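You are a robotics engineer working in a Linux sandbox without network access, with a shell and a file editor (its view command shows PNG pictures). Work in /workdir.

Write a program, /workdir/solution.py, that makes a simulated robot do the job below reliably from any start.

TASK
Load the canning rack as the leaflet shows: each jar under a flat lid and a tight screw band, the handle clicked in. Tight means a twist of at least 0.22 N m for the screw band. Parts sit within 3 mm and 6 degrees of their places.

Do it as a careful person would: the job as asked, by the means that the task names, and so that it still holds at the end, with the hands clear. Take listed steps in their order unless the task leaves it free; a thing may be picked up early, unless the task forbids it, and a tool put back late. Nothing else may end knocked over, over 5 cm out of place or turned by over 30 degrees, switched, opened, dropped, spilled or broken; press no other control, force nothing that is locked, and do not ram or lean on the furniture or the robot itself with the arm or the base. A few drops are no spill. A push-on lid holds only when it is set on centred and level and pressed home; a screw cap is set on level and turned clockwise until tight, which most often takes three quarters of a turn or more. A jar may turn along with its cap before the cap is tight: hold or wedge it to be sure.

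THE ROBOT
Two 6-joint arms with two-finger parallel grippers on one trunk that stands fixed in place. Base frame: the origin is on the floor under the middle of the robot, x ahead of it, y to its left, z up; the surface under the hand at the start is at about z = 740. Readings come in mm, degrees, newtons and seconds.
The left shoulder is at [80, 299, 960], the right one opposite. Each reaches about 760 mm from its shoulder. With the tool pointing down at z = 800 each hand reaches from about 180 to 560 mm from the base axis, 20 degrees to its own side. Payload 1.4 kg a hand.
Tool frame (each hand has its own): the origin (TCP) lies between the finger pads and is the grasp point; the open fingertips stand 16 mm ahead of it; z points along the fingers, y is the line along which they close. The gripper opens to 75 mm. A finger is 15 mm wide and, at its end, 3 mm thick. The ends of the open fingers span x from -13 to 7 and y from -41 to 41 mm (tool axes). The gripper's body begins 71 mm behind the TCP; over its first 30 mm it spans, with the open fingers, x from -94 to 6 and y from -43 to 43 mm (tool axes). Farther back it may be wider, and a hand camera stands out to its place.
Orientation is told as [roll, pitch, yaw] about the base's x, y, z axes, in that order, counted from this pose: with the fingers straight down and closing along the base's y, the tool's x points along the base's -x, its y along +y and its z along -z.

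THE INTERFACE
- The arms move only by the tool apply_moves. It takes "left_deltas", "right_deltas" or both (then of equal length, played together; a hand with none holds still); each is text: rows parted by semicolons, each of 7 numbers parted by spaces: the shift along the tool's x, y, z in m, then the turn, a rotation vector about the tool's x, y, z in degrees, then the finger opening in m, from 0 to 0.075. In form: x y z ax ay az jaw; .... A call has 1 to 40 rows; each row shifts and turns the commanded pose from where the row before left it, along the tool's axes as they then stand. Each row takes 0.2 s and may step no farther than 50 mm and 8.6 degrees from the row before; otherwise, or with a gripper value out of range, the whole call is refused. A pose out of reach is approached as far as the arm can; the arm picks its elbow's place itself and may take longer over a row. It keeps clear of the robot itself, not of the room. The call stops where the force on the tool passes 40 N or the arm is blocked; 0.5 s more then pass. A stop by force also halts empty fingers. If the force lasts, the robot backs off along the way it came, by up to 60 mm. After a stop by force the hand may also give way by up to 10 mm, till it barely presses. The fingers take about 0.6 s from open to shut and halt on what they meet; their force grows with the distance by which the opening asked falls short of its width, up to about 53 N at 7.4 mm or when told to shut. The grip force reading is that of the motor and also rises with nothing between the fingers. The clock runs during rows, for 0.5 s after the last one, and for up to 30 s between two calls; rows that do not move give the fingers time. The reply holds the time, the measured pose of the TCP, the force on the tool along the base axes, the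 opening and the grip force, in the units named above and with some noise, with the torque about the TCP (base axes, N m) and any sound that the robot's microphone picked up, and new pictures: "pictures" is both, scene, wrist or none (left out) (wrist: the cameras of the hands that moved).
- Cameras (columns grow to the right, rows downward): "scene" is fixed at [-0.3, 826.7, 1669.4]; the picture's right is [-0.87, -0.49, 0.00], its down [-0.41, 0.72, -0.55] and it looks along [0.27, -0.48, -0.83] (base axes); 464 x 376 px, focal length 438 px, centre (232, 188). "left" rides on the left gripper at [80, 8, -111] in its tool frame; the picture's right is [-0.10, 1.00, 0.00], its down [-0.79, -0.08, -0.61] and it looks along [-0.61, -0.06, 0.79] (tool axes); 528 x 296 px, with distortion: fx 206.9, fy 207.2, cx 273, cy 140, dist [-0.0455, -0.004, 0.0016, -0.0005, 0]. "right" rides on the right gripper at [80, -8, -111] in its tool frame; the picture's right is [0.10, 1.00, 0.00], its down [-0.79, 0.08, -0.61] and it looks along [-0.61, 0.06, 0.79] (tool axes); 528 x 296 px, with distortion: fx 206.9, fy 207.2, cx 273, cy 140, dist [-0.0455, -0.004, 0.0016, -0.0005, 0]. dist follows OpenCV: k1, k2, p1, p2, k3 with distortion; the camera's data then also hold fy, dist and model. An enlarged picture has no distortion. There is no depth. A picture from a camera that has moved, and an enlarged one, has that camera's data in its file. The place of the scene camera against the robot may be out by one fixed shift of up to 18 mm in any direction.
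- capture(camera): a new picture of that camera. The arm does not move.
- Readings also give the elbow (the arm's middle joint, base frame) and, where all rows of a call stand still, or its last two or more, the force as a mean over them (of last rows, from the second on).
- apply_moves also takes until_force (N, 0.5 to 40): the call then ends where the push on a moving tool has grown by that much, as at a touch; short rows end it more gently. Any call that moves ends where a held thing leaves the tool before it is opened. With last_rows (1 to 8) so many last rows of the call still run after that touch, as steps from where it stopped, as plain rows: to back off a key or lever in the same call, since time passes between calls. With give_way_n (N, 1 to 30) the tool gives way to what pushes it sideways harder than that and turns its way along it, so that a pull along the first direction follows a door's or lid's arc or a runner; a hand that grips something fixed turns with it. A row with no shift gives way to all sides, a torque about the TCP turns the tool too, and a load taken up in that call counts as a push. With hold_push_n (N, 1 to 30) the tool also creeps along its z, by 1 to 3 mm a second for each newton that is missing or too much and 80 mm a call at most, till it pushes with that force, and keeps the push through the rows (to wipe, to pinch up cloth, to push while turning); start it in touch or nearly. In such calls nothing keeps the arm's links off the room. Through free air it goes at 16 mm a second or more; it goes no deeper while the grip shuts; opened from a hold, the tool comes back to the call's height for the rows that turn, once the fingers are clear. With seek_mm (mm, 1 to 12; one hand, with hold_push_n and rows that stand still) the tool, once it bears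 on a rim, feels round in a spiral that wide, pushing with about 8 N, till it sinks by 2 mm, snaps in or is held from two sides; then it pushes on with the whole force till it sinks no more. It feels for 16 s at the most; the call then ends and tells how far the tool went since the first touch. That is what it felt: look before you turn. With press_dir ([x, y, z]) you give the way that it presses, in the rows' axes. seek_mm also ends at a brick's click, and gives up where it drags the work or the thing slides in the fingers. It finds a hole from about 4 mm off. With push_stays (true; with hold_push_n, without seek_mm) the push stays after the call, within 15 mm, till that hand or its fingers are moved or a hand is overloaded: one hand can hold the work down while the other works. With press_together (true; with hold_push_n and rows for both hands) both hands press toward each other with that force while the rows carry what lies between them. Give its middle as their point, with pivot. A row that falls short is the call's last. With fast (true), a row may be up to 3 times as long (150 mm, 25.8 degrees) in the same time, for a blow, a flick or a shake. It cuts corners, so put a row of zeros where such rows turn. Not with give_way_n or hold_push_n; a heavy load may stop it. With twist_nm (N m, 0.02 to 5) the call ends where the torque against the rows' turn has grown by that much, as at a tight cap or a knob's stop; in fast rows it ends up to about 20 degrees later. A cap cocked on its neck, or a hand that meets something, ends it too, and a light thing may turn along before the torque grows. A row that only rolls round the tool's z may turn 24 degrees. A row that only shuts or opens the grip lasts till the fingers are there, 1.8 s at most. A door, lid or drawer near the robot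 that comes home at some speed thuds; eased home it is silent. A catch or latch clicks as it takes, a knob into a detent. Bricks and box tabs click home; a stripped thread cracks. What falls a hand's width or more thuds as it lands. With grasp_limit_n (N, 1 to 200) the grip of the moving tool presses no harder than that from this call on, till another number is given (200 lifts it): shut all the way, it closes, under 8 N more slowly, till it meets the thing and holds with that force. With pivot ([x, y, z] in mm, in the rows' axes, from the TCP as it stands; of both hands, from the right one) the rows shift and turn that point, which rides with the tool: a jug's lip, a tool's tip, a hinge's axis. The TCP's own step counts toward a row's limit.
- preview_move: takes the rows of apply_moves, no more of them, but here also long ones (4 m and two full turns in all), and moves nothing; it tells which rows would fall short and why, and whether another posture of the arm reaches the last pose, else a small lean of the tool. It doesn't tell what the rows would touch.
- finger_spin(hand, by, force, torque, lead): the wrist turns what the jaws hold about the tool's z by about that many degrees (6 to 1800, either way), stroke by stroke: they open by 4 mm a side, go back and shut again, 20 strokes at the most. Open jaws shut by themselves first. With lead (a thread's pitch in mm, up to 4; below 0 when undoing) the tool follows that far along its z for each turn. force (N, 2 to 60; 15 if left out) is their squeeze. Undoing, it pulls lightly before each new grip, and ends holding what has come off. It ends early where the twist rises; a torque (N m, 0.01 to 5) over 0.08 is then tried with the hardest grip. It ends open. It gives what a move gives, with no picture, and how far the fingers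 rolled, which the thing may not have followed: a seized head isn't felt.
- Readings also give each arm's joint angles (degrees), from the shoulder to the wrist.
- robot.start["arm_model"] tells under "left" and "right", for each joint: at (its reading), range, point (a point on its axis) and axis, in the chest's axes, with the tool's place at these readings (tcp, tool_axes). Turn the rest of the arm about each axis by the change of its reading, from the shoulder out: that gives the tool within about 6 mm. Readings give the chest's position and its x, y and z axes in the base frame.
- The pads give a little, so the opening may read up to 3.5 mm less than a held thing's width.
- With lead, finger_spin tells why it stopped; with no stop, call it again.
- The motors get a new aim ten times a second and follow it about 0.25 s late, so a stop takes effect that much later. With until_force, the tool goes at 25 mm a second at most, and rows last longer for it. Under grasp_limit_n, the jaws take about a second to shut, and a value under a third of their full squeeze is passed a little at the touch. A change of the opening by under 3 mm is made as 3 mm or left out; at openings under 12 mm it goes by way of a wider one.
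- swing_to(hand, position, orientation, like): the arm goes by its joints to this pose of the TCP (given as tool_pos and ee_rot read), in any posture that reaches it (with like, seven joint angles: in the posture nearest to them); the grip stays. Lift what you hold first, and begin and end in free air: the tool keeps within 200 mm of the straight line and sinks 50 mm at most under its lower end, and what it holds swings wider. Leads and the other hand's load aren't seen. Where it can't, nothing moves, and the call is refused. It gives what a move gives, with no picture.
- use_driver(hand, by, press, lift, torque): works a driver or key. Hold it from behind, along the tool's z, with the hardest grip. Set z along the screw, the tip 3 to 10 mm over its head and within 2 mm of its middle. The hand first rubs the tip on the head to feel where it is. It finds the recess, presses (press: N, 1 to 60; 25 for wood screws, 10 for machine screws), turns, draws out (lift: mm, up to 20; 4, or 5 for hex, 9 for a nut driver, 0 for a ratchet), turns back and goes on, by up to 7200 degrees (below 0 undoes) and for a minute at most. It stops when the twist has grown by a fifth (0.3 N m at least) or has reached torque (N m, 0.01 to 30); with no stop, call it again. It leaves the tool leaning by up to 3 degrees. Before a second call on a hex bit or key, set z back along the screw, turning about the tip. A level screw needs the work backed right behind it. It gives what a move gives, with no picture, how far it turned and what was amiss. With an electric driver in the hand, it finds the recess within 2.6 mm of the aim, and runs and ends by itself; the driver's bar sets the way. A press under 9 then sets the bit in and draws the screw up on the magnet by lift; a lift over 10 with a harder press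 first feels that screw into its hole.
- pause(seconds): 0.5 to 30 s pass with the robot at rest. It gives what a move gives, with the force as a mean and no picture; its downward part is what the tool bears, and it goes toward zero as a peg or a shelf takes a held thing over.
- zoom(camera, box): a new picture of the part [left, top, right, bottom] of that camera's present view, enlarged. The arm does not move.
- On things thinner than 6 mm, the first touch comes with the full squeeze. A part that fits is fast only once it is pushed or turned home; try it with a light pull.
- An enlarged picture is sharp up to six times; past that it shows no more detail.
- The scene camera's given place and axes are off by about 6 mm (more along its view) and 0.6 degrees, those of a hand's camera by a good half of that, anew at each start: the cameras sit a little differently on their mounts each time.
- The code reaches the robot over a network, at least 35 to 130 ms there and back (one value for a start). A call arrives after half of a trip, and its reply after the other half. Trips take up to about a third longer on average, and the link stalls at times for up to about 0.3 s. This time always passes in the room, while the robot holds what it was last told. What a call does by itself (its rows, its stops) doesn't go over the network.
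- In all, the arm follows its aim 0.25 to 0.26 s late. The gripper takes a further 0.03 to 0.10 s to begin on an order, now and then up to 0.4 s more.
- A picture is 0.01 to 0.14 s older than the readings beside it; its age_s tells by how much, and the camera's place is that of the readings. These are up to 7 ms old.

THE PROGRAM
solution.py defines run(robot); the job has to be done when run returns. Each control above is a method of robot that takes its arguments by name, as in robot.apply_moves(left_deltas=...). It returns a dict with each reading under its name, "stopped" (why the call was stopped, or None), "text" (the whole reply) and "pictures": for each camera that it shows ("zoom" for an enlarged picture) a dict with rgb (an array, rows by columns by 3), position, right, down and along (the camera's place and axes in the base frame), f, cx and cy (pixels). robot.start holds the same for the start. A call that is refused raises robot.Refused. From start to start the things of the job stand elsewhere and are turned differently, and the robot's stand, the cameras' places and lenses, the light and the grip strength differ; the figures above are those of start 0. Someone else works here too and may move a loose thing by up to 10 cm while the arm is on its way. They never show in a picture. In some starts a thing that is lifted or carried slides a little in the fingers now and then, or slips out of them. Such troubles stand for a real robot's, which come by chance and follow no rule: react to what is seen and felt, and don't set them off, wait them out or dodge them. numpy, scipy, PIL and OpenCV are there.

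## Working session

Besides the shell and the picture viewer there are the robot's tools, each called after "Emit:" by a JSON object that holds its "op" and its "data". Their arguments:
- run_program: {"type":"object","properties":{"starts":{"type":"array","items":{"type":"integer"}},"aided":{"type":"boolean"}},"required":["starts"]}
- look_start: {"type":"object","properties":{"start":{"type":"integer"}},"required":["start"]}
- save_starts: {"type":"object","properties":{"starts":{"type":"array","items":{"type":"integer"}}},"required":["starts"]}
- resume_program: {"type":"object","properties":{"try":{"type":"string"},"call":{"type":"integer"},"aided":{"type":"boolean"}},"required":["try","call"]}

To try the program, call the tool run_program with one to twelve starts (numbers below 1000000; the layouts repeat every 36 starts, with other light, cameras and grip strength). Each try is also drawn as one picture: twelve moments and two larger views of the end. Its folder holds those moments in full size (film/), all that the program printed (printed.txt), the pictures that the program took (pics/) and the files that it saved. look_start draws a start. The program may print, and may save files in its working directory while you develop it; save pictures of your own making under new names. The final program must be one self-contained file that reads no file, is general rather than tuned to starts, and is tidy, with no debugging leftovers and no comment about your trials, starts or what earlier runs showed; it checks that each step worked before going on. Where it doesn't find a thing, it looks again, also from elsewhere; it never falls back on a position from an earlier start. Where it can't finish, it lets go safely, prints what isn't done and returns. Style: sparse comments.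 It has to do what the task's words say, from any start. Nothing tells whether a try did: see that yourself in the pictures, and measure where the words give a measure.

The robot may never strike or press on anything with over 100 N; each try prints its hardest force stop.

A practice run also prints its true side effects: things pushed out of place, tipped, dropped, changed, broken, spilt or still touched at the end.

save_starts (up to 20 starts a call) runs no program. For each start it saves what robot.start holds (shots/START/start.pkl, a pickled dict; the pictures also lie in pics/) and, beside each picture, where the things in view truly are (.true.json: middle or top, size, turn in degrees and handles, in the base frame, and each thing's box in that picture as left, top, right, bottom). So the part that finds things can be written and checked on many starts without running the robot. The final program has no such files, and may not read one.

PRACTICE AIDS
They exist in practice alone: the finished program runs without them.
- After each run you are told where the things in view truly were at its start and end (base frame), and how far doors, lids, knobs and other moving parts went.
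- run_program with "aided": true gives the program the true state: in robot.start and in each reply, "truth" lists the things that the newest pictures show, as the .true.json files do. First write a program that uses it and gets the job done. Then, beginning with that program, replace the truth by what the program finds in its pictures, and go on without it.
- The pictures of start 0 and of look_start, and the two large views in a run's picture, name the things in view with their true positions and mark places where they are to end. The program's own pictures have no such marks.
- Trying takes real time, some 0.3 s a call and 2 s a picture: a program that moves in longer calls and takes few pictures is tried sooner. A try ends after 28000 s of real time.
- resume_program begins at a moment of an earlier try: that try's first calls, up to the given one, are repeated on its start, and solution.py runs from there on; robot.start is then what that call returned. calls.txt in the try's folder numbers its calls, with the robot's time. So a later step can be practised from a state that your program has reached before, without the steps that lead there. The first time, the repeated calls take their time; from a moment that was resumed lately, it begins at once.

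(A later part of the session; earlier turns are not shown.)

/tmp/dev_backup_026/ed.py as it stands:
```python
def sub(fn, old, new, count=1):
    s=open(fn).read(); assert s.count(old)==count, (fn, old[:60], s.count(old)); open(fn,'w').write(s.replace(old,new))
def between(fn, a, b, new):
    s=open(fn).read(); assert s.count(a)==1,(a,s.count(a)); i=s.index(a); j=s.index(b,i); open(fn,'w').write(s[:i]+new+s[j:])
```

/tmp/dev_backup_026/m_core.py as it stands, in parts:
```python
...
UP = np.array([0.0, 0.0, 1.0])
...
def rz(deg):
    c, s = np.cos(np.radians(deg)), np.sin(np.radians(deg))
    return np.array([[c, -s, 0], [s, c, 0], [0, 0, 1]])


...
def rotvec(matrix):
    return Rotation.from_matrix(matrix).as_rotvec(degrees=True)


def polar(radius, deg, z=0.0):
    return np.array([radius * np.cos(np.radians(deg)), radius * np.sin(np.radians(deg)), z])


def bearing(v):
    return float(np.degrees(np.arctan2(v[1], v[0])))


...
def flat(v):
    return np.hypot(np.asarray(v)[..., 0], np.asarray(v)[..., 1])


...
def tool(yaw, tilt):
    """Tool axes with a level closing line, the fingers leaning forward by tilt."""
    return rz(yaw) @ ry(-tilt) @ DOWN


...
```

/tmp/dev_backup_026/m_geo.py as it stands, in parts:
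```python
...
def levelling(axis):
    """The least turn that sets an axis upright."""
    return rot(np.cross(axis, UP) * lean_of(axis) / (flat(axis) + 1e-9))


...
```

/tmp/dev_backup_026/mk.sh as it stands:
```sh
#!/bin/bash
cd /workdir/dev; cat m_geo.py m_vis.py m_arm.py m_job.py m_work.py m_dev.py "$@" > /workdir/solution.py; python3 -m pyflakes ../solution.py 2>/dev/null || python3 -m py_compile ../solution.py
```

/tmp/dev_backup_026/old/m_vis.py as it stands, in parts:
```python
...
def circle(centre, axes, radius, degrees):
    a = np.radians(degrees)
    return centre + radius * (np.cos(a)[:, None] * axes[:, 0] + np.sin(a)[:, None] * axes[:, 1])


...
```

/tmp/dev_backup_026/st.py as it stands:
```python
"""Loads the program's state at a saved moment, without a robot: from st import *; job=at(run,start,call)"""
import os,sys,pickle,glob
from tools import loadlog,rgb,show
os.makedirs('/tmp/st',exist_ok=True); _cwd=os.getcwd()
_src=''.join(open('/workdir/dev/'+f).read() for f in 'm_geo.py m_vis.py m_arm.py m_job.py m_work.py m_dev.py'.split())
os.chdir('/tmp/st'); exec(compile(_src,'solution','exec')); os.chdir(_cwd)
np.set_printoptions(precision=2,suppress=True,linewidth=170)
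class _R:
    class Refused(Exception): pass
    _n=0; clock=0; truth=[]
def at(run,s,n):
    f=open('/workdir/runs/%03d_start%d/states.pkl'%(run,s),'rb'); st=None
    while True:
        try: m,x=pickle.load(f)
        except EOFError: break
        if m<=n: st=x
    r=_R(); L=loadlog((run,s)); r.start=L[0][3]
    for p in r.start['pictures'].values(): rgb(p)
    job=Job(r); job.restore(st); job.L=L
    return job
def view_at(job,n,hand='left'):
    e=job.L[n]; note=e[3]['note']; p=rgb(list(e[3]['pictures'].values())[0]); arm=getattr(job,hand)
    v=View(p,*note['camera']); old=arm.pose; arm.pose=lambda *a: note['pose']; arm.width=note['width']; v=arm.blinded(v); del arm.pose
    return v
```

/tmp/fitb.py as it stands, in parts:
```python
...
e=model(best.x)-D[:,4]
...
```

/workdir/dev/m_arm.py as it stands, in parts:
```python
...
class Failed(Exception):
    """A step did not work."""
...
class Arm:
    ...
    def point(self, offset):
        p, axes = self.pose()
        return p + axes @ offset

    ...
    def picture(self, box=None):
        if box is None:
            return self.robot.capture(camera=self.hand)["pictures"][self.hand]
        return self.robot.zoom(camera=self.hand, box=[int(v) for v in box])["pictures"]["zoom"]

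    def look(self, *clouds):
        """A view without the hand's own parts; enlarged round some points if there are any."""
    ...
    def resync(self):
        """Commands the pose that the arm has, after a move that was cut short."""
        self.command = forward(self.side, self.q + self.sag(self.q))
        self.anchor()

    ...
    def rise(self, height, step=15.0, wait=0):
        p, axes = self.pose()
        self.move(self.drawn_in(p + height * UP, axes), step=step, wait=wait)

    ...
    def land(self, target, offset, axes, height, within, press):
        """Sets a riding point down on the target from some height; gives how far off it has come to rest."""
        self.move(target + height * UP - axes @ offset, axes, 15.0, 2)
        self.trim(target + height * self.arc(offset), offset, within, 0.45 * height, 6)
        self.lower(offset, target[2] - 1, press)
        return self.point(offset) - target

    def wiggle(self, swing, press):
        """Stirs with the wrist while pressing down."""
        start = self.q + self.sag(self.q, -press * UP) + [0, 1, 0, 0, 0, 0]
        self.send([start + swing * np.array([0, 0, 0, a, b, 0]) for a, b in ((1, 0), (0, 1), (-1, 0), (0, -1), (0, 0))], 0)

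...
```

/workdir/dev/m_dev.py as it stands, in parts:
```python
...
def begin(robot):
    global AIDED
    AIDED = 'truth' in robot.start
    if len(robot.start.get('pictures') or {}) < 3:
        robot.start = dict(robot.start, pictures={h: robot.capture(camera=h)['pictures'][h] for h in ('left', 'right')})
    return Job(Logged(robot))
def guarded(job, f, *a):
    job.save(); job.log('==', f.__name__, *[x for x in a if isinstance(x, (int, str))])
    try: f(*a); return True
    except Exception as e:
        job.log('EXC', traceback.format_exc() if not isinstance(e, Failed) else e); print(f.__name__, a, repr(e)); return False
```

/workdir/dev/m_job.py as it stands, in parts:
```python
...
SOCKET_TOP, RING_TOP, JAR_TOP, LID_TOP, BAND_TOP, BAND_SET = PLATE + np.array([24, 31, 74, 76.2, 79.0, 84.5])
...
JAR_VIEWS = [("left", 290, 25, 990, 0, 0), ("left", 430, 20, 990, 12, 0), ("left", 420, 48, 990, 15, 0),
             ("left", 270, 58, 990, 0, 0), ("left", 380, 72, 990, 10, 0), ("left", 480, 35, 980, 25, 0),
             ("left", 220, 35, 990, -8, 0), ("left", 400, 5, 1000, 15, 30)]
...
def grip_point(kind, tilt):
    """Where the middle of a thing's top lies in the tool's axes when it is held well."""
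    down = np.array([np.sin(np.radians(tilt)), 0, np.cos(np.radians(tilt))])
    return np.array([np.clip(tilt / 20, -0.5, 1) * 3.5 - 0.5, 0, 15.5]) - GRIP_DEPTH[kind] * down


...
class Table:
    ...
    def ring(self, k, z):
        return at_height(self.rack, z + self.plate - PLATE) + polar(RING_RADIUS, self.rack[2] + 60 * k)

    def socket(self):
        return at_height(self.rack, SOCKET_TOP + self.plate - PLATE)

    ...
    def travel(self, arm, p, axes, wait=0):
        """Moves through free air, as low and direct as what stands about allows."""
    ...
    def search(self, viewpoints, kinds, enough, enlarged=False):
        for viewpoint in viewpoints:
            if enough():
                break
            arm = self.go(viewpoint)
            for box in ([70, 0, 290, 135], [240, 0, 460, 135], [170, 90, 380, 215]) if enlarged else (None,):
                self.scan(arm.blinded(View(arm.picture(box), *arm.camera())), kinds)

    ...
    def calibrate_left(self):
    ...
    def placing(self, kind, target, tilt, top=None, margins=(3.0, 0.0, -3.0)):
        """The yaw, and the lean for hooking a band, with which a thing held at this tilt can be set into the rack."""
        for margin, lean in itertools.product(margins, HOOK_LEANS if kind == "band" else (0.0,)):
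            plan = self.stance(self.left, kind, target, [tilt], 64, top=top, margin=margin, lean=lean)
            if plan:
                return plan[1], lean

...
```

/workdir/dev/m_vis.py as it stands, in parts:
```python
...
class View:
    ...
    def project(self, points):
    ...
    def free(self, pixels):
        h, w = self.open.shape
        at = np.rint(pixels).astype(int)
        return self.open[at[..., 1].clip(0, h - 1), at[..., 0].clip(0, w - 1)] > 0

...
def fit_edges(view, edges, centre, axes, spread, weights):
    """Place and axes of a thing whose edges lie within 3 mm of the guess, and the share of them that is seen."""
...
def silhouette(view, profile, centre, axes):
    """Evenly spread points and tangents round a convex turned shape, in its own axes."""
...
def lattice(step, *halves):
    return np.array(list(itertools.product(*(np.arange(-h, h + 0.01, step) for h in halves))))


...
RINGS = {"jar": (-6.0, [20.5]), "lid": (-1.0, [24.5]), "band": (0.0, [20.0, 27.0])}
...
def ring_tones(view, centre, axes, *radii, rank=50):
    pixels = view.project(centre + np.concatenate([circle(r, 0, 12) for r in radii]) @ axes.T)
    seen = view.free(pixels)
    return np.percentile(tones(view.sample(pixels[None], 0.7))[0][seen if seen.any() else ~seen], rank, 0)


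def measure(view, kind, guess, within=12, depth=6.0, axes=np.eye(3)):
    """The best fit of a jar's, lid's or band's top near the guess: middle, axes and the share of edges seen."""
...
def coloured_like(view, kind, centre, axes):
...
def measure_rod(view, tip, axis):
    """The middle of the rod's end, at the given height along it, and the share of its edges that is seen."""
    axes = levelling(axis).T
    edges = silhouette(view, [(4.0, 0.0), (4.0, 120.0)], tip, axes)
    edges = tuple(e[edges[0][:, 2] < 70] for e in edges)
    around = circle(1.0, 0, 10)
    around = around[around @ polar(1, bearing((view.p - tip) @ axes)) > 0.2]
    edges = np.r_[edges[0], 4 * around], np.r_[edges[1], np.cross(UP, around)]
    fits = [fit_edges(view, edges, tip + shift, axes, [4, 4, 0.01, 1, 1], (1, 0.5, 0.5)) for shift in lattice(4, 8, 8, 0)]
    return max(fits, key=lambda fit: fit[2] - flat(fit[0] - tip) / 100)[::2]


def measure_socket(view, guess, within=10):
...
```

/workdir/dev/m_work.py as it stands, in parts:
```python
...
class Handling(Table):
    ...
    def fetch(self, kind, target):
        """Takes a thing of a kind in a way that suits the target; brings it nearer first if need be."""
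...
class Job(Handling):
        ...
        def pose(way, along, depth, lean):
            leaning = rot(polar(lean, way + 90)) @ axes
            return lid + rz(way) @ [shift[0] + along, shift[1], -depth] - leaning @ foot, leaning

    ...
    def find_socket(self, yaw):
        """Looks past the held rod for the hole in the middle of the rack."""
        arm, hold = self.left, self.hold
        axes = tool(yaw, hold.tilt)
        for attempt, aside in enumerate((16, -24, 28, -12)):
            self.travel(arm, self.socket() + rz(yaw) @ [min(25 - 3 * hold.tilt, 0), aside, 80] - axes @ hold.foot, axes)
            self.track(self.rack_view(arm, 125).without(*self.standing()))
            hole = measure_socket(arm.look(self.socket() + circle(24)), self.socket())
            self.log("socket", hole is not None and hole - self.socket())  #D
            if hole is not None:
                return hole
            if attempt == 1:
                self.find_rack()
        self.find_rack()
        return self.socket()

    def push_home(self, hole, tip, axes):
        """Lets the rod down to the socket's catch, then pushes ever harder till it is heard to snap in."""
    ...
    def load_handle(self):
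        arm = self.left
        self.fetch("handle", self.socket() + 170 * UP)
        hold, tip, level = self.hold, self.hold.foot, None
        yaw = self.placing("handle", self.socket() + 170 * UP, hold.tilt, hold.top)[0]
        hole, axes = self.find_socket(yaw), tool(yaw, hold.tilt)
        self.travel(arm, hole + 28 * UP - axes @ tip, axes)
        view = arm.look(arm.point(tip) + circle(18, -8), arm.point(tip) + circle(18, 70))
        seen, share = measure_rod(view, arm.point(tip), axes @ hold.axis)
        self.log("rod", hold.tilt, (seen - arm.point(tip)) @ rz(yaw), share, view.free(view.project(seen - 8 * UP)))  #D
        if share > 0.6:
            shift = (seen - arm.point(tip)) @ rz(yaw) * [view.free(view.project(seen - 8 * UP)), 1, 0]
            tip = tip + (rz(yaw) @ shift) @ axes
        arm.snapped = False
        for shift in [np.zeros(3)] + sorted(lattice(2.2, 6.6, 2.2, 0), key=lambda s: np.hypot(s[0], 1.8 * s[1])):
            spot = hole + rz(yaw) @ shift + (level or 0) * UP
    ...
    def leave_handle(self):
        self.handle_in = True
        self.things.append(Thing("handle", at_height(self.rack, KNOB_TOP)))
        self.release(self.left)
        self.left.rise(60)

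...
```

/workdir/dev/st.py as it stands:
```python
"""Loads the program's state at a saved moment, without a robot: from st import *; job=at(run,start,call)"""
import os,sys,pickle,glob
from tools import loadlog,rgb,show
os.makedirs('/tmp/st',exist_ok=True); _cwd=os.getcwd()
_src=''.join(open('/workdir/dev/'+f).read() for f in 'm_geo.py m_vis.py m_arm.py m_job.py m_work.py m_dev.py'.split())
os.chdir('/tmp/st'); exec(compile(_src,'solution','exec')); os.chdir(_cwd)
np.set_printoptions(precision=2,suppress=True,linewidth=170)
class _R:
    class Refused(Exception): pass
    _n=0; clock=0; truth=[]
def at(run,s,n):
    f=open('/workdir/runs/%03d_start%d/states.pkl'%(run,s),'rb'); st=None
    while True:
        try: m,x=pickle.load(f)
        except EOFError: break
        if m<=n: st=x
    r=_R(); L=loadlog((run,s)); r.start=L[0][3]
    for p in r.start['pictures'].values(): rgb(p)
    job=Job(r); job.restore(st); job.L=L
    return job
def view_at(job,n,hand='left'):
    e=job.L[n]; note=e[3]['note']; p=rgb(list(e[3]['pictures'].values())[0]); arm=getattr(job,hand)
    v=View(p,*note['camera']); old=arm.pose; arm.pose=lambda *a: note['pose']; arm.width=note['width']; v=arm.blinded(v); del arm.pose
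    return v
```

```bash
cd /workdir/dev; cat > t1.py <<'E'
from st import *
job=at(31,26,258); job.awkward=[]
for n in (258,379,402):
    v=view_at(job,n)
    for kind,z in (("band", BAND_TOP + 3), ("lid", LID_TOP), ("jar", JAR_TOP)):
        c,a,s=measure(v,kind,job.ring(5,z),10,4.0)
        cc=c+RINGS[kind][0]*a[:,2]
        print(n,kind,c-job.ring(5,z),round(s,2),coloured_like(v,kind,c,a),[ring_tones(v,cc,a,*r) for r in ((5,10,15),(22.5,24))])
import re
out=[]
for s in (20,21,22,23,24,25,27,28,30,31):
    job=at(31,s,10000); job.awkward=[]
    T=open('/workdir/runs/031_start%d/notes.txt'%s).read().splitlines(); 
    k=0
    for i,l in enumerate(T):
        m=re.match(r'   identify band \[(.*?)\] .* share (\S+)/(\S+)',l)
        if m and 'band height' in T[i+1]:
            k+=1
            if k%5: continue
            c=np.array(m[1].split(),float); n=int(T[i+1].split()[0]); v=view_at(job,n)
            out.append(np.r_[ring_tones(v,c,np.eye(3),5,10,15),ring_tones(v,c,np.eye(3),22.5,24),float(m[2])])
out=np.array(out); print(len(out)); print(np.percentile(out,[0,5,50,95,100],0))
E
python3 t1.py
```

```text
258 band [ -2.99  -0.01 -12.11] 0.64 False [array([3.58, 1.93, 0.3 ], dtype=float32), array([4.47, 0.01, 0.12], dtype=float32)]
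258 lid [ -5.57   3.81 -14.16] 0.55 False [array([3.59, 1.89, 0.29], dtype=float32), array([3.91, 0.37, 0.16], dtype=float32)]
258 jar [-1.63 -0.73 -2.11] 0.98 True [array([3.57, 1.93, 0.32], dtype=float32), array([4.45, 0.03, 0.12], dtype=float32)]
379 band [ -2.72  -0.49 -11.44] 0.64 False [array([3.65, 1.92, 0.35], dtype=float32), array([4.63, 0.01, 0.12], dtype=float32)]
379 lid [  8.05  -7.46 -21.93] 0.58 False [array([3.67, 1.88, 0.33], dtype=float32), array([3.68, 1.68, 0.28], dtype=float32)]
379 jar [-1.19 -1.08 -1.83] 1.0 True [array([3.64, 1.93, 0.34], dtype=float32), array([4.56, 0.03, 0.12], dtype=float32)]
402 band [ -3.45   0.07 -10.92] 0.63 False [array([3.55, 1.89, 0.31], dtype=float32), array([4.49, 0.02, 0.12], dtype=float32)]
402 lid [ -7.86   3.9  -12.86] 0.54 False [array([3.54, 1.85, 0.29], dtype=float32), array([3.91, 0.29, 0.15], dtype=float32)]
402 jar [-1.91 -0.62 -1.39] 1.0 True [array([3.54, 1.88, 0.3 ], dtype=float32), array([4.43, 0.03, 0.12], dtype=float32)]
43
[[3.45 0.27 0.94 3.96 0.04 0.08 0.86]
 [3.48 0.3  0.96 4.   0.04 0.09 0.87]
 [3.68 0.38 1.05 4.2  0.12 0.17 0.93]
 [4.19 0.45 1.11 4.5  0.19 0.2  1.  ]
 [4.65 0.46 1.14 5.1  0.23 0.23 1.01]]
```

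```bash
cd /workdir/dev; cat > e1.py <<'E'
from ed import *
sub('m_work.py','''        axes = tool(yaw, hold.tilt)
        for attempt, aside in enumerate((16, -24, 28, -12)):
            self.travel(arm, self.socket() + rz(yaw) @ [min(25 - 3 * hold.tilt, 0), aside, 80] - axes @ hold.foot, axes)
''','''        for attempt, (aside, steepest) in enumerate(((16, 29), (-24, 29), (28, 18), (-12, 8))):
            tilt = min(hold.tilt, steepest)
            axes = tool(yaw, tilt)
            self.travel(arm, self.socket() + rz(yaw) @ [min(20 - 4 * tilt, 0), aside, 240] - axes @ hold.top, axes)
''')
sub('m_work.py','''arm.point(tip) + circle(18, 70))''','''arm.point(tip) + circle(18, 98))''')
sub('m_vis.py','''    edges = silhouette(view, [(4.0, 0.0), (4.0, 120.0)], tip, axes)
    edges = tuple(e[edges[0][:, 2] < 70] for e in edges)
    around = circle(1.0, 0, 10)
    around = around[around @ polar(1, bearing((view.p - tip) @ axes)) > 0.2]
    edges = np.r_[edges[0], 4 * around], np.r_[edges[1], np.cross(UP, around)]
''','''    points, tangents = silhouette(view, [(4.0, 0.0), (4.0, 110.0)], tip, axes)
    around = circle(1.0, 0, 10)
    around = around[around @ polar(1, bearing((view.p - tip) @ axes)) > 0.2]
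    points, tangents = np.r_[points, 4 * around], np.r_[tangents, np.cross(UP, around)]
    shown = (points[:, 2] < 95) & view.free(view.project(tip + points @ axes.T))
    if shown.sum() < 12:
        return tip, 0.0
    edges = points[shown], tangents[shown]
''')
E
python3 e1.py; cat > d_h.py <<'E'
def run(robot):
    job = begin(robot); arm = job.left
    job.left.resync(); job.right.resync(); job.calibrate_left()
    job.search(JAR_VIEWS[:4], ("jar", "handle"), lambda: False)
    job.fetch("handle", job.socket() + 170 * UP)
    def tr():
        arm.picture()
        return [(t['name'][:8], t['centre'], t['yaw'], t['tilt']) for t in arm.robot.truth if 'handle' in t['name'] or 'rack' in t['name']]
    hold, tip, level = job.hold, job.hold.foot, None
    yaw = job.placing("handle", job.socket() + 170 * UP, hold.tilt, hold.top)[0]
    hole, axes = job.find_socket(yaw), tool(yaw, hold.tilt)
    job.travel(arm, hole + 28 * UP - axes @ tip, axes)
    def rod():
        view = arm.look(arm.point(tip) + circle(18, -8), arm.point(tip) + circle(18, 98))
        seen, share = measure_rod(view, arm.point(tip), arm.pose()[1] @ hold.axis)
        job.log("rod", hold.tilt, (seen - arm.point(tip)) @ rz(yaw), share)
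        return (seen - arm.point(tip)) @ rz(yaw)
    s = rod(); job.log(tr())
    for k in range(12):
        spot = hole + rz(yaw) @ [(0, -2, 2)[k % 3], (6 - s[1]) if k % 2 else (-6 - s[1]), 0] + (level or 0) * UP
        off = arm.land(spot, tip, axes, 5.0 if level else 10.0, 0.5, 2.5) + spot - hole
        a = tr()
        arm.wiggle(1.5, 7.0)
        job.log("land", off @ rz(yaw), (arm.point(tip) - hole) @ rz(yaw), rotvec(arm.pose()[1] @ axes.T) @ rz(yaw), a[-1], tr())
        level = level or off[2]
        if k % 3 == 2: rod()
    arm.rise(40)
    guarded(job, job.load_handle); job.log(tr())
E
./mk.sh d_h.py
```

```text
(no output)
```

Emit:
{"op": "run_program", "data": {"starts": [30,8], "aided": true}}

```text
start 30: the program ran to its end; ended at 216 s after 215 calls; force stops 0; side effects: none; picture: runs/032_start30/film.png
truly, at the start (base frame, mm): canning rack middle [517.0, 160.0, 759.0], turned -7.0 degrees; filled jelly jar middle [365.0, 583.0, 787.0], turned -89.0 degrees; flat jar lid middle [368.0, -70.0, 770.0], turned 180.0 degrees; filled jelly jar middle [400.0, 459.0, 787.0], turned 138.0 degrees; flat jar lid middle [368.0, -160.0, 770.0], turned 180.0 degrees; filled jelly jar middle [408.0, 375.0, 787.0], turned -81.0 degrees; flat jar lid middle [368.0, -250.0, 770.0], turned 180.0 degrees; filled jelly jar middle [481.0, 590.0, 787.0], turned -165.0 degrees; flat jar lid middle [452.0, -70.0, 770.0], turned 180.0 degrees; filled jelly jar middle [512.0, 474.0, 787.0], turned -105.0 degrees; flat jar lid middle [452.0, -160.0, 770.0], turned 180.0 degrees; filled jelly jar middle [508.0, 374.0, 787.0], turned 69.0 degrees; flat jar lid middle [452.0, -250.0, 770.0], turned 180.0 degrees; screw band middle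 [536.0, -70.0, 757.0], turned 180.0 degrees; screw band middle [490.0, -159.0, 757.0], turned -68.0 degrees; screw band middle [369.0, -200.0, 757.0], turned 126.0 degrees
truly, at the end (base frame, mm): canning rack middle [516.0, 160.0, 759.0], turned -6.0 degrees; filled jelly jar middle [365.0, 583.0, 787.0], turned -89.0 degrees; flat jar lid middle [368.0, -70.0, 770.0], turned 180.0 degrees; filled jelly jar middle [400.0, 459.0, 787.0], turned 138.0 degrees; flat jar lid middle [368.0, -160.0, 770.0], turned 180.0 degrees; filled jelly jar middle [408.0, 375.0, 787.0], turned -81.0 degrees; flat jar lid middle [368.0, -250.0, 770.0], turned 180.0 degrees; filled jelly jar middle [481.0, 590.0, 787.0], turned -165.0 degrees; flat jar lid middle [452.0, -70.0, 770.0], turned 180.0 degrees; filled jelly jar middle [512.0, 474.0, 787.0], turned -105.0 degrees; flat jar lid middle [452.0, -160.0, 770.0], turned 180.0 degrees; filled jelly jar middle [508.0, 374.0, 787.0], turned 69.0 degrees; flat jar lid middle [452.0, -250.0, 770.0], turned 180.0 degrees; screw band middle [536.0, -70.0, 757.0], turned 180.0 degrees; screw band middle [490.0, -159.0, 757.0], turned -68.0 degrees; screw band middle [369.0, -200.0, 757.0], turned 126.0 degrees

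start 8: the program ran to its end; ended at 208 s after 192 calls; force stops 0; side effects: none; picture: runs/032_start8/film.png
truly, at the start (base frame, mm): canning rack middle [479.0, 287.0, 759.0], turned 90.0 degrees; filled jelly jar middle [369.0, 701.0, 787.0], turned -107.0 degrees; flat jar lid middle [348.0, 73.0, 770.0], turned -180.0 degrees; filled jelly jar middle [355.0, 585.0, 787.0], turned 71.0 degrees; flat jar lid middle [348.0, -17.0, 770.0], turned -180.0 degrees; filled jelly jar middle [353.0, 487.0, 787.0], turned -61.0 degrees; flat jar lid middle [349.0, -107.0, 770.0], turned -180.0 degrees; filled jelly jar middle [574.0, 696.0, 787.0], turned -98.0 degrees; flat jar lid middle [432.0, 73.0, 770.0], turned -180.0 degrees; filled jelly jar middle [545.0, 592.0, 787.0], turned -150.0 degrees; flat jar lid middle [432.0, -17.0, 770.0], turned -180.0 degrees; filled jelly jar middle [448.0, 533.0, 787.0], turned 26.0 degrees; flat jar lid middle [433.0, -107.0, 770.0], turned -180.0 degrees; screw band middle [531.0, -101.0, 757.0], turned 52.0 degrees; screw band middle [516.0, -16.0, 757.0], turned -180.0 degrees; screw band middle [387.0, -23.0, 757.0], turned -139.0 degrees
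truly, at the end (base frame, mm): canning rack middle [477.0, 287.0, 759.0], turned 90.0 degrees; filled jelly jar middle [369.0, 701.0, 787.0], turned -107.0 degrees; flat jar lid middle [348.0, 73.0, 770.0], turned -180.0 degrees; filled jelly jar middle [355.0, 585.0, 787.0], turned 71.0 degrees; flat jar lid middle [348.0, -17.0, 770.0], turned -180.0 degrees; filled jelly jar middle [353.0, 487.0, 787.0], turned -61.0 degrees; flat jar lid middle [349.0, -107.0, 770.0], turned -180.0 degrees; filled jelly jar middle [574.0, 696.0, 787.0], turned -98.0 degrees; flat jar lid middle [432.0, 73.0, 770.0], turned -180.0 degrees; filled jelly jar middle [545.0, 592.0, 787.0], turned -150.0 degrees; flat jar lid middle [432.0, -17.0, 770.0], turned -180.0 degrees; filled jelly jar middle [448.0, 533.0, 787.0], turned 26.0 degrees; flat jar lid middle [433.0, -107.0, 770.0], turned -180.0 degrees; screw band middle [531.0, -101.0, 757.0], turned 52.0 degrees; screw band middle [516.0, -16.0, 757.0], turned -180.0 degrees; screw band middle [387.0, -23.0, 757.0], turned -139.0 degrees
```

```bash
cd /workdir/runs; for s in 30 8; do sed -n '/pick left handle/,$p' 032_start$s/notes.txt | sed "s/'canning '/R/g; s/'rack han'/H/g; s/rack han/H/g; s/canning /R/g; s/\.00//g" | cut -c1-260; done
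```

```text
65 66s pick left handle [627.7 373.5 911.5] (28.03 7.30 38)
67 69s at [-0.34 -0.95 1.37] 66.74
68 70s width 26.20
69 72s travel 1 0 [24.0 12.0]
72 76s track 16 [-0.25 -0.86 -0.10] 747.64
73 76s socket [0.25 -0.08 0]
73 76s travel 1 0 [20.6 12.0]
76 78s rod 38 [1.6 1.9 -0.0] 1
77 78s ((R (517 160 759) -7 0))
86 88s land [-0.6 -8.6 0.1] [1.4 -6.8 0.7] [0.08 0.49 0.07] (R (517 160 759) -7 0) ((R (517 160 759) -7 0))
97 99s land [-2.2 4.6 0.1] [-0.7 5.9 0.7] [0.33 -0.05 0.29] (R (517 160 759) -7 0) ((R (517 160 759) -7 0))
104 106s land [2.7 -7.5 -0.1] [4.3 -6.9 0.6] [0.19 -0.09 -0.28] (R (517 160 759) -7 0) ((R (517 160 759) -7 0))
105 106s rod 38 [4.0 1.7 -0.0] 0.92
116 117s land [-0.5 5.0 0.1] [1.3 4.2 0.6] [-0.07 0.10 0.24] (R (517 160 759) -7 0) ((R (517 160 759) -7 0))
127 128s land [-3.1 -6.7 0.1] [-1.4 -7.5 0.6] [0.66 0.33 -0.09] (R (517 160 759) -7 0) ((R (517 160 759) -7 0))
138 140s land [3.2 4.9 -0.2] [4.9 4.3 0.4] [0.16 0.44 0.06] (R (517 160 759) -7 0) ((R (517 160 759) -7 0))
139 140s rod 38 [0.0 1.8 -0.0] 1
144 144s land [1.2 -9.3 0.0] [2.7 -7.0 0.4] [0.28 -0 0.23] (R (517 160 759) -7 0) ((R (517 160 759) -7 0))
154 154s land [-2.8 4.6 -0.2] [-0.9 4.1 0.6] [-0.39 0.19 -0.08] (R (517 160 759) -7 0) ((R (517 160 759) -7 0))
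165 166s land [1.0 -8.5 -0.1] [2.5 -7.5 0.6] [0.64 0.43 0.07] (R (517 160 759) -7 0) ((R (517 160 759) -7 0))
166 166s rod 38 [-0.5 1.6 0.0] 1
177 177s land [-4.0 4.1 0.1] [-2.3 4.0 0.5] [-0.47 0.90 -0.01] (R (517 160 759) -7 0) ((R (517 160 759) -7 0))
184 184s land [-3.0 -7.9 -0.1] [-1.5 -7.2 0.6] [-0.11 0.68 -0.17] (R (517 160 759) -7 0) ((R (517 160 759) -7 0))
193 193s land [1.3 3.3 0.1] [3.0 5.3 0.8] [0.07 0.43 0.40] (R (517 160 759) -7 0) ((R (517 160 759) -7 0))
194 193s rod 38 [-0.4 1.6 -0.0] 1
195 195s == load_handle
195 195s travel 1 0 [24.0 12.0]
198 197s track 17 [0.64 0.51 0] 747.36
199 197s socket [0.22 -0.16 0]
199 197s travel 1 0 [20.4 12.0]
202 200s rod 38 [0.3 1.6 0.0] 1 False
206 205s land [0 0 0] [0.61 1.16 -1.05] -21.88
207 207s down [-9.7 4.1 -22.5] False
208 208s push 7 [-5.7 3.4 -22.3] False
209 209s push 11 [-4.1 2.7 -22.0] False
210 211s push 14 [-4.3 3.7 -22.4] False
211 !! apply_moves None ['heard: snap']
211 212s push 17 [0.4 2.5 -22.4] True
215 216s ((R (516 160 759) -6 0))
38 44s pick left handle [626.0 514.0 911.5] (32.68 20.63 41)
45 54s at [-0.8 -1.3 2.3] 62.84
46 55s width 26.20
47 56s travel 1 0 [24.0 12.0]
50 60s track 16 [0.89 -0.58 -0.06] 747.49
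51 60s socket [-0.19 0.13 0]
51 60s travel 1 0 [20.5 12.0]
54 63s rod 40.92 [2.5 -0.1 -0.0] 0.98
55 63s ((R (479 287 759) 90 0))
66 75s land [-0.1 -5.7 1.8] [1.5 -6.8 2.1] [-0.13 0.48 -0.33] (R (479 287 759) 90 0) ((R (479 287 759) 90 0))
73 82s land [-2.7 5.4 1.4] [-1.1 5.7 1.9] [-0.07 -0.20 -0.13] (R (479 287 759) 90 0) ((R (479 287 759) 90 0))
81 91s land [0.5 -4.7 1.5] [2.0 -4.4 2.1] [0.11 0.38 0.20] (R (479 287 759) 90 0) ((R (479 287 759) 90 0))
82 91s rod 40.92 [2.3 -0.2 -0.0] 1
88 97s land [-2.5 6.0 1.6] [-1.0 6.5 2.4] [-0.22 0.51 0.07] (R (479 287 759) 90 0) ((R (479 287 759) 90 0))
99 109s land [-3.9 -5.8 1.7] [-2.4 -4.8 2.1] [-0.29 0.38 -0.09] (R (479 287 759) 90 0) ((R (479 287 759) 90 0))
107 117s land [0.5 5.6 1.5] [2.1 5.6 2.1] [-0.60 -0.10 -0.09] (R (479 287 759) 90 0) ((R (479 287 759) 90 0))
108 117s rod 40.92 [1.05 -0.21 -0] 1
114 123s land [-1.7 -4.4 1.7] [-0.3 -4.2 2.1] [0.02 0.28 -0.06] (R (479 287 759) 90 0) ((R (479 287 759) 90 0))
125 135s land [-6.0 5.8 1.6] [-4.6 5.4 2.4] [-0.13 0.50 0.18] (R (479 287 759) 90 0) ((R (479 287 759) 90 0))
132 142s land [-1.2 -5.8 1.9] [0.6 -5.8 2.1] [-0.36 0.58 -0.13] (R (479 287 759) 90 0) ((R (479 287 759) 90 0))
133 142s rod 40.92 [0.91 -0.24 -0] 1
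139 148s land [-2.3 6.8 1.7] [-0.6 7.1 2.1] [-0.06 0.29 0.30] (R (479 287 759) 90 0) ((R (479 287 759) 90 0))
150 160s land [-5.8 -6.3 1.7] [-3.7 -6.0 2.3] [-0.35 0.26 0.09] (R (479 287 759) 90 0) ((R (479 287 759) 90 0))
159 170s land [-0.2 5.2 1.5] [1.8 6.2 2.5] [-0.54 0.20 -0.16] (R (479 287 759) 90 0) ((R (479 287 759) 90 0))
160 170s rod 40.92 [2.4 -0.4 -0.0] 1
161 171s == load_handle
161 171s travel 1 0 [24.0 12.0]
164 174s track 17 [-0.13 0.03 -0] 747.54
165 174s socket [-0.13 0.19 0]
165 174s travel 1 0 [20.5 12.0]
168 177s rod 40.92 [-1.13 -0.17 -0] 0.98 False
174 185s land [0 0 0] [0.66 0.88 1.27] 1.98
183 197s land [0 0 0] [-5.1 0.2 -1.5] -18.76
184 198s down [-12.5 0.8 -19.4] False
185 200s push 7 [-9.0 0.7 -19.6] False
186 201s push 11 [-7.5 -0.2 -19.9] False
187 203s push 14 [-7.1 1.2 -20.8] False
188 !! apply_moves None ['heard: snap']
188 204s push 17 [-2.9 1.6 -22.0] True
192 208s ((R (477 287 759) 90 0))
```

```bash
cd /workdir/dev; cat > e1.py <<'E'
from ed import *
between('m_vis.py','def measure_rod(','def measure_socket(','''def measure_rod(view, top, tip):
    """The middle of the rod's end, at the height of the given one, and the share of its edges that is seen."""
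    fits, around = [(tip, 0.0)], circle(1.0, 0, 10)
    for end in tip + lattice(4, 16, 16, 0):
        axes = levelling((top - end) / np.linalg.norm(top - end)).T
        points, tangents = silhouette(view, [(4.0, 0.0), (4.0, 110.0)], end, axes)
        rim = around[around @ polar(1, bearing((view.p - end) @ axes)) > 0.2]
        points, tangents = np.r_[points, 4 * rim], np.r_[tangents, np.cross(UP, rim)]
        shown = (points[:, 2] < 95) & view.free(view.project(end + points @ axes.T))
        if shown.sum() >= 12:
            fits.append(fit_edges(view, (points[shown], tangents[shown]), end, axes, [4, 4, 0.01, 1, 1], (1, 0.5, 0.5))[::2])
    return max(fits, key=lambda fit: fit[1] - flat(fit[0] - tip) / 100)


''')
between('m_work.py','    def load_handle(self):','    def leave_handle(self):','''    def check_rod(self, yaw):
        """Measures anew where the held rod points; how far ahead is told well only by its end."""
        arm, hold = self.left, self.hold
        tip = arm.point(hold.foot)
        view = arm.look(tip + circle(24, -8), tip + circle(24, 98))
        seen, share = measure_rod(view, arm.point(hold.top), tip)
        shift = (seen - tip) @ rz(yaw)
        self.log("rod", hold.tilt, shift, share, view.free(view.project(seen - 8 * UP)))  #D
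        if share > 0.6:
            shift[0] *= abs(shift[0]) > 6 or view.free(view.project(seen - 8 * UP))
            line = hold.top - hold.foot - rz(yaw) @ shift @ arm.pose()[1]
            hold.axis = line / np.linalg.norm(line)

    def load_handle(self):
        arm = self.left
        self.fetch("handle", self.socket() + 170 * UP)
        hold, level = self.hold, None
        yaw = self.placing("handle", self.socket() + 170 * UP, hold.tilt, hold.top)[0]
        hole, axes = self.find_socket(yaw), tool(yaw, hold.tilt)
        self.travel(arm, hole + 28 * UP - axes @ hold.foot, axes)
        self.check_rod(yaw)
        tip, axes, arm.snapped = hold.foot, levelling(axes @ hold.axis) @ axes, False
        for shift in [np.zeros(3)] + sorted(lattice(2.2, 4.4, 2.2, 0), key=lambda s: np.hypot(s[0], 1.4 * s[1])):
            spot = hole + rz(yaw) @ shift + (level or 0) * UP
            off = arm.land(spot, tip, axes, 5.0 if level else 10.0, 0.5, 2.5) + spot - hole
            arm.wiggle(1.5, 7.0)
            depth = (arm.point(tip) - hole)[2]
            self.log("land", shift, off @ rz(yaw), depth)  #D
            if depth < min(level or 0, off[2]) - 4 or depth < -9:
                self.push_home(hole, tip, axes)
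                break
            level = level or off[2]
        if not arm.snapped:
            raise Failed("the handle does not go into its socket")
        self.leave_handle()

''')
E
python3 e1.py; cat ed.py; sed -n '/^def measure_rod/,/^def lying_axes/p' m_vis.py | tail -14
cat > t1.py <<'E'
from st import *
import re,time
for run,s in [(32,30),(32,8),(31,30),(31,20),(31,21),(31,22),(31,25),(31,28),(31,31),(27,7),(27,12)]:
    job=at(run,s,10000) if run!=32 else at(run,s,10000); T=open('/workdir/runs/%03d_start%d/notes.txt'%(run,s)).read().splitlines()
    for l in [l for l in T if ' rod ' in l][:(5 if run==32 else 1)]:
        n=int(l.split()[0]); t=float(l.split()[3]); v=view_at(job,n); p,axes=job.L[n][3]['note']['pose']
        top=grip_point('handle',t); down=np.array([np.sin(np.radians(t)),0,np.cos(np.radians(t))]); tip=p+axes@(top+160*down)
        t0=time.time(); seen,share=measure_rod(v,p+axes@top,tip); print(run,s,l.split(' ',2)[2],'->',(seen-tip)@rz(bearing(axes[:,1])-90),round(share,2),round(time.time()-t0,1))
E
python3 t1.py
```

```text
def sub(fn, old, new, count=1):
    s=open(fn).read(); assert s.count(old)==count, (fn, old[:60], s.count(old)); open(fn,'w').write(s.replace(old,new))
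def between(fn, a, b, new):
    s=open(fn).read(); assert s.count(a)==1,(a,s.count(a)); i=s.index(a); j=s.index(b,i); open(fn,'w').write(s[:i]+new+s[j:])
            fits.append(fit_edges(view, (points[shown], tangents[shown]), end, axes, [4, 4, 0.01, 1, 1], (1, 0.5, 0.5))[::2])
    return max(fits, key=lambda fit: fit[1] - flat(fit[0] - tip) / 100)


def measure_socket(view, guess, within=10):
    around = circle(1.0, 0, 10)
    edges = 4.5 * around, np.cross(around, UP)
    centres = guess + lattice(0.5, within, within, 0)
    merit = contrast(view, edges, centres, np.eye(3), [-1, 0, 0], 0.4)
    centre, _, share = fit_edges(view, edges, centres[merit.argmax()], np.eye(3), [1, 1, 0.01, 0.01, 0.01], (1, 0, 0))
    return centre if merit.max() > 0.8 and share > 0.45 else None


def lying_axes(heading):
32 30 rod 38.00 [1.6 1.9 -0.0] 1.00 -> [ 1.28  2.01 -0.  ] 1.0 0.4
32 30 rod 38.00 [4.0 1.7 -0.0] 0.92 -> [ 5.53  1.82 -0.  ] 0.92 0.4
32 30 rod 38.00 [0.0 1.8 -0.0] 1.00 -> [ 0.47  1.82 -0.  ] 1.0 0.4
32 30 rod 38.00 [-0.5 1.6 0.0] 1.00 -> [-0.02  1.71 -0.  ] 1.0 0.4
32 30 rod 38.00 [-0.4 1.6 -0.0] 1.00 -> [-0.1   1.72 -0.  ] 0.97 0.4
32 8 rod 40.92 [2.5 -0.1 -0.0] 0.98 -> [ 0.1   0.17 -0.  ] 0.98 0.4
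32 8 rod 40.92 [2.3 -0.2 -0.0] 1.00 -> [ 0.39  0.05 -0.  ] 0.98 0.4
32 8 rod 40.92 [1.05 -0.21 -0.00] 1.00 -> [-2.44 -0.09 -0.  ] 1.0 0.4
32 8 rod 40.92 [0.91 -0.24 -0.00] 1.00 -> [ 0.56 -0.08 -0.  ] 1.0 0.4
32 8 rod 40.92 [2.4 -0.4 -0.0] 1.00 -> [-2.35 -0.18 -0.  ] 1.0 0.4
31 30 rod 38.22 [-0.9 2.4 -0.0] 0.28 False -> [-5.05  3.02  0.  ] 0.63 0.4
31 20 rod 30.24 [0.6 3.9 -0.0] 0.83 False -> [ 0.61  3.92 -0.  ] 0.89 0.4
31 21 rod 37.84 [-0.84 0.39 -0.00] 0.62 False -> [ 1.55  0.3  -0.  ] 0.97 0.4
31 22 rod 14.91 [-0.26 -0.43 -0.00] 0.84 True -> [ 0.57 -0.46 -0.  ] 0.9 0.5
31 25 rod 33.39 [0.92 0.55 -0.00] 0.58 False -> [-2.45  0.71 -0.  ] 0.86 0.4
31 28 rod 15.20 [0.55 1.18 0.00] 0.95 True -> [0.64 1.22 0.  ] 0.94 0.5
31 31 rod 33.48 [0.78 0.07 -0.00] 0.76 False -> [-2.69  0.31 -0.  ] 0.84 0.5
27 7 rod 37.62 [5.0 1.3 -0.0] 0.59 False -> [-1.95  2.16 -0.  ] 1.0 0.4
27 12 rod 38.39 [4.2 0.3 -0.0] 0.67 False -> [-0.4   0.42  0.  ] 0.97 0.5
```

```bash
cd /workdir/dev; python3 - <<'E'
from ed import *
sub('m_work.py','abs(shift[0]) > 6 or','abs(shift[0]) > 8 or')
E
./mk.sh; cat mock.py | head -120
```

```text
"""Kinematic stand-in for the robot with perfect eyes: catches logic and reach errors."""
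import sys,os,json,glob,pickle,io,time
import numpy as np
os.makedirs('/tmp/mock',exist_ok=True); os.chdir('/tmp/mock')
exec(compile(open('/workdir/solution.py').read(),'/workdir/solution.py','exec'))
class W: pass
_sag=Arm.sag
Arm.sag=lambda self,q,force=(0,0,0),moment=(0,0,0): _sag(self,q,force if self.load==0.7 else (0,0,0))
def layout(s):
    T={}
    for f in glob.glob(f'/workdir/shots/{s}/pics/*.true.json'):
        d=json.load(open(f)); d=d if isinstance(d,list) else d.get('things',d)
        for t in d: T[t['name'],tuple(t['centre'])]=t
    rng=np.random.default_rng(s); W.things=[]
    for t in T.values():
        c=np.array(t['centre'],float)
        if 'rack' in t['name']: W.rack=np.r_[c[:2],t['yaw']%60]
        elif 'jelly' in t['name']: W.things.append(dict(kind='jar',top=c+(37*UP if t['tilt']<30 else [0,37,0]),axis=UP if t['tilt']<30 else np.array([0,1.,0])))
        elif 'lid' in t['name']: W.things.append(dict(kind='lid',top=c+2.3*UP,axis=UP))
        elif 'band' in t['name']: W.things.append(dict(kind='band',top=c+7*UP,axis=UP))
    if 'RACK' in os.environ: W.rack=np.array(os.environ['RACK'].split(','),float)
    for t in W.things: t['top'][0]+=float(os.environ.get('DX',0))
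    lids=np.mean([t['top'] for t in W.things if t['kind']=='lid'],0); jars=np.mean([t['top'] for t in W.things if t['kind']=='jar'],0)
    for kind,n,c,z,sp in (('band',3,lids+[210,0,0],764,(70,110,0)),('handle',1,jars+[130,-110,0],911,(40,30,0))):
        while n:
            p=at_height(c,z)+rng.uniform(-1,1,3)*sp
            if min(flat(p-t['top']) for t in W.things)>(60 if kind=='band' else 62-rng.random()*10): W.things.append(dict(kind=kind,top=p,axis=UP)); n-=1
class Robot:
    class Refused(Exception): pass
    def __init__(s,n):
        s.start=pickle.load(open(f'/workdir/shots/{n}/start.pkl','rb')); s.clock=0; s.calls=0; s.held=None
        s.arms={h:Arm(s,h) for h in SIDE}
        for a in s.arms.values(): a.tw=0
    def reply(s,**k):
        r=dict(stopped=None,text='',clock=s.clock,pictures={},**k)
        for h,a in s.arms.items():
            p,x=forward(a.side,a.q); r[h+'_tool_pos']=p; r[h+'_ee_rot']=Rotation.from_matrix(x@DOWN).as_euler('xyz',degrees=True)
            r[h+'_grip_width']=a.width; r[h+'_force']=np.zeros(3); r[h+'_torque']=np.array([0,0,.6*(abs(x[2,1])>.2)]); r[h+'_joint angles']=[0]*7
        if s.held and s.held[0]['kind']=='handle' and s.held[0]['top'][2]<925 and flat(s.held[0]['top'][:2]-W.rack[:2])<9: r['text']='heard: snap'
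        return r
    def swing_to(s,hand,position,orientation,like):
        s.arms[hand].command=np.array(position),Rotation.from_euler('xyz',orientation,degrees=True).as_matrix()@DOWN; return s.reply()
    def apply_moves(s,pictures,**k):
        h='left' if 'left_deltas' in k else 'right'; a=s.arms[h]; s.calls+=1; s.clock+=.6
        for row in k[h+'_deltas'].split(';'):
            v=np.array(row.split(),float); p,x=a.command; a.command=p+x@v[:3]*1000,x@rot(v[3:6]); s.clock+=.2
            assert np.linalg.norm(v[:3])<=.05 and np.linalg.norm(v[3:6])<=8.6
            load=(s.held is not None and s.held[0]['kind']=='jar')*2.5; a.load=load; c=inverse(a.side,*a.command)-a.sag(a.q); old=a.pose()[1]
            a.q=np.clip(a.q,c-a.drag(a.q,1)*1.1,c-a.drag(a.q,-1)*1.1); p,x=a.pose(); W.qs.append(np.r_[a.q,s.calls,a.side])
            if s.held and s.held[3]==h:
                t=s.held[0]
                if 'thread' in t: t['thread']+=max(0,-rotvec(x@old.T)[2]); t['top'][2]=BAND_TOP+max(0,5-t['thread']/100)
                else: t['top'],t['axis']=p+x@s.held[1],x@s.held[2]
            if v[6]==0 and a.width==0:
                tip=p+x@[0,0,15.5]
                for t in W.things:
                    if t['kind']=='band' and tip[2]<t['top'][2] and 12<flat(t['top']-tip)<25: d=(tip-t['top'])*[1,1,0]; t['top']+=d*(1-12/flat(d))
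            if v[6]==0 and a.width>60:
                near=[t for t in W.things if np.linalg.norm(t['top']-t['axis']*min(GRIP_DEPTH[t['kind']]-8,30)-p)<(32 if t["kind"]=="jar" else 22)]
                t=max(near,key=lambda t:t['top'][2]) if near else None
                a.width=np.mean(GRIP_WIDTH[t['kind']]) if t else 0; s.held=t and (t,(t['top']-p)@x,t['axis']@x,h)
            elif v[6]>0:
                if s.held and s.held[3]==h:
                    t=s.held[0]; s.held=None; inrack=flat(t['top'][:2]-W.rack[:2])<110
                    if t['kind']!='handle':
                        if t['axis'][2]>.8: t['axis']=UP; t['top'][2]={'jar':JAR_TOP,'lid':LID_TOP,'band':t['top'][2] if 'thread' in t else BAND_TOP+5}[t['kind']] if inrack else {'jar':824,'lid':772,'band':764}[t['kind']]
                        else: t['top'][2]=778
                    if inrack and t['kind']=='band':
                        t.setdefault('thread',0); t['top'][:2]=min((u['top'] for u in W.things if u['kind']=='jar'),key=lambda q:flat(q-t['top']))[:2]
                a.width=v[6]*1000
        return s.reply()
    def capture(s,camera): s.clock+=.1; return dict(pictures={camera:s.start['pictures'][camera]})
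    def zoom(s,camera,box): s.clock+=.1; return dict(pictures={'zoom':s.start['pictures'][camera]})
def near(kind,g,within,lying=False):
    c=[t for t in W.things if t['kind']==kind and (t['axis'][2]<.5)==lying and np.linalg.norm((t['top']-37*t['axis']*lying-g)*[1,1,.5])<within+6]
    return c[0] if c else None
def measure(view,kind,g,within=12,depth=6,axes=None):
    t=near(kind,g,within); return (t['top'].copy(),levelling(t['axis']).T,1.) if t else (g,np.eye(3),0.)
def coloured_like(*a): return True
def measure_knob(view,g,within=12,depth=4):
    t=near('handle',g,within); return (1.,t['top'].copy()) if t else (0.,g)
def measure_lying(view,g,within=12):
    t=near('jar',g,within,True); return (1.,t['top']-37*t['axis'],bearing(t['axis'])) if t else (0.,g,0)
def vis(view,kind,allowed,lying=False): return [t for t in W.things if t['kind']==kind and (t['axis'][2]<.5)==lying and allowed(t['top']) and view.free(view.project(t['top'])) and flat(t['top']-view.p)<350]
def find_round(view,kind,z,allowed): return [(.8,t['top'].copy()) for t in vis(view,kind,allowed)]
def find_knob(view,allowed): return find_round(view,'handle',0,allowed)
def find_lying(view,allowed): return [(.8,t['top']-37*t['axis'],bearing(t['axis'])) for t in vis(view,'jar',allowed,True)]
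def track_rack(view,rack,within,turn): return W.rack,PLATE,15
def measure_socket(view,g): return at_height(W.rack,SOCKET_TOP)
def measure_rod(view,tip,axis): return tip,1.
def cal(self): self.rack=W.rack.copy()
def calr(self): self.search(RIGHT_VIEWS[:4],('lid','band'),lambda:False)
Table.calibrate_left,Table.calibrate_right=cal,calr
for n in map(int,sys.argv[1:]):
    layout(n); W.qs=[]; r=Robot(n); t=time.time()
    if 'LOG' in globals(): LOG.write(f'######## {n}\n')
    run(r)
    print(n,'clock %.0f calls %d cpu %.0f'%(r.clock,r.calls,time.time()-t),'in rack',[int(sum(t['kind']==k and flat(t['top'][:2]-W.rack[:2])<95 for t in W.things)) for k in ('jar','lid','band','handle')],'elbow',np.array(W.qs)[np.array(W.qs)[:,2].argmax()].round(),np.array(W.qs)[:,2].min().round(),flush=True)
```

Emit:
{"op": "save_starts", "data": {"starts": [20,21,22,23,24,25,26,27,28,29,30,31]}}

```text
shots/20: start.pkl, pics/000_scene.true.json, pics/000_right.true.json, pics/000_left.true.json
shots/21: start.pkl, pics/000_scene.true.json, pics/000_right.true.json, pics/000_left.true.json
shots/22: start.pkl, pics/000_scene.true.json, pics/000_right.true.json, pics/000_left.true.json
shots/23: start.pkl, pics/000_scene.true.json, pics/000_right.true.json, pics/000_left.true.json
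shots/24: start.pkl, pics/000_scene.true.json, pics/000_right.true.json, pics/000_left.true.json
shots/25: start.pkl, pics/000_scene.true.json, pics/000_right.true.json, pics/000_left.true.json
shots/26: start.pkl, pics/000_scene.true.json, pics/000_right.true.json, pics/000_left.true.json
shots/27: start.pkl, pics/000_scene.true.json, pics/000_right.true.json, pics/000_left.true.json
shots/28: start.pkl, pics/000_scene.true.json, pics/000_right.true.json, pics/000_left.true.json
shots/29: start.pkl, pics/000_scene.true.json, pics/000_right.true.json, pics/000_left.true.json
shots/30: start.pkl, pics/000_scene.true.json, pics/000_right.true.json, pics/000_left.true.json
shots/31: start.pkl, pics/000_scene.true.json, pics/000_right.true.json, pics/000_left.true.json
```

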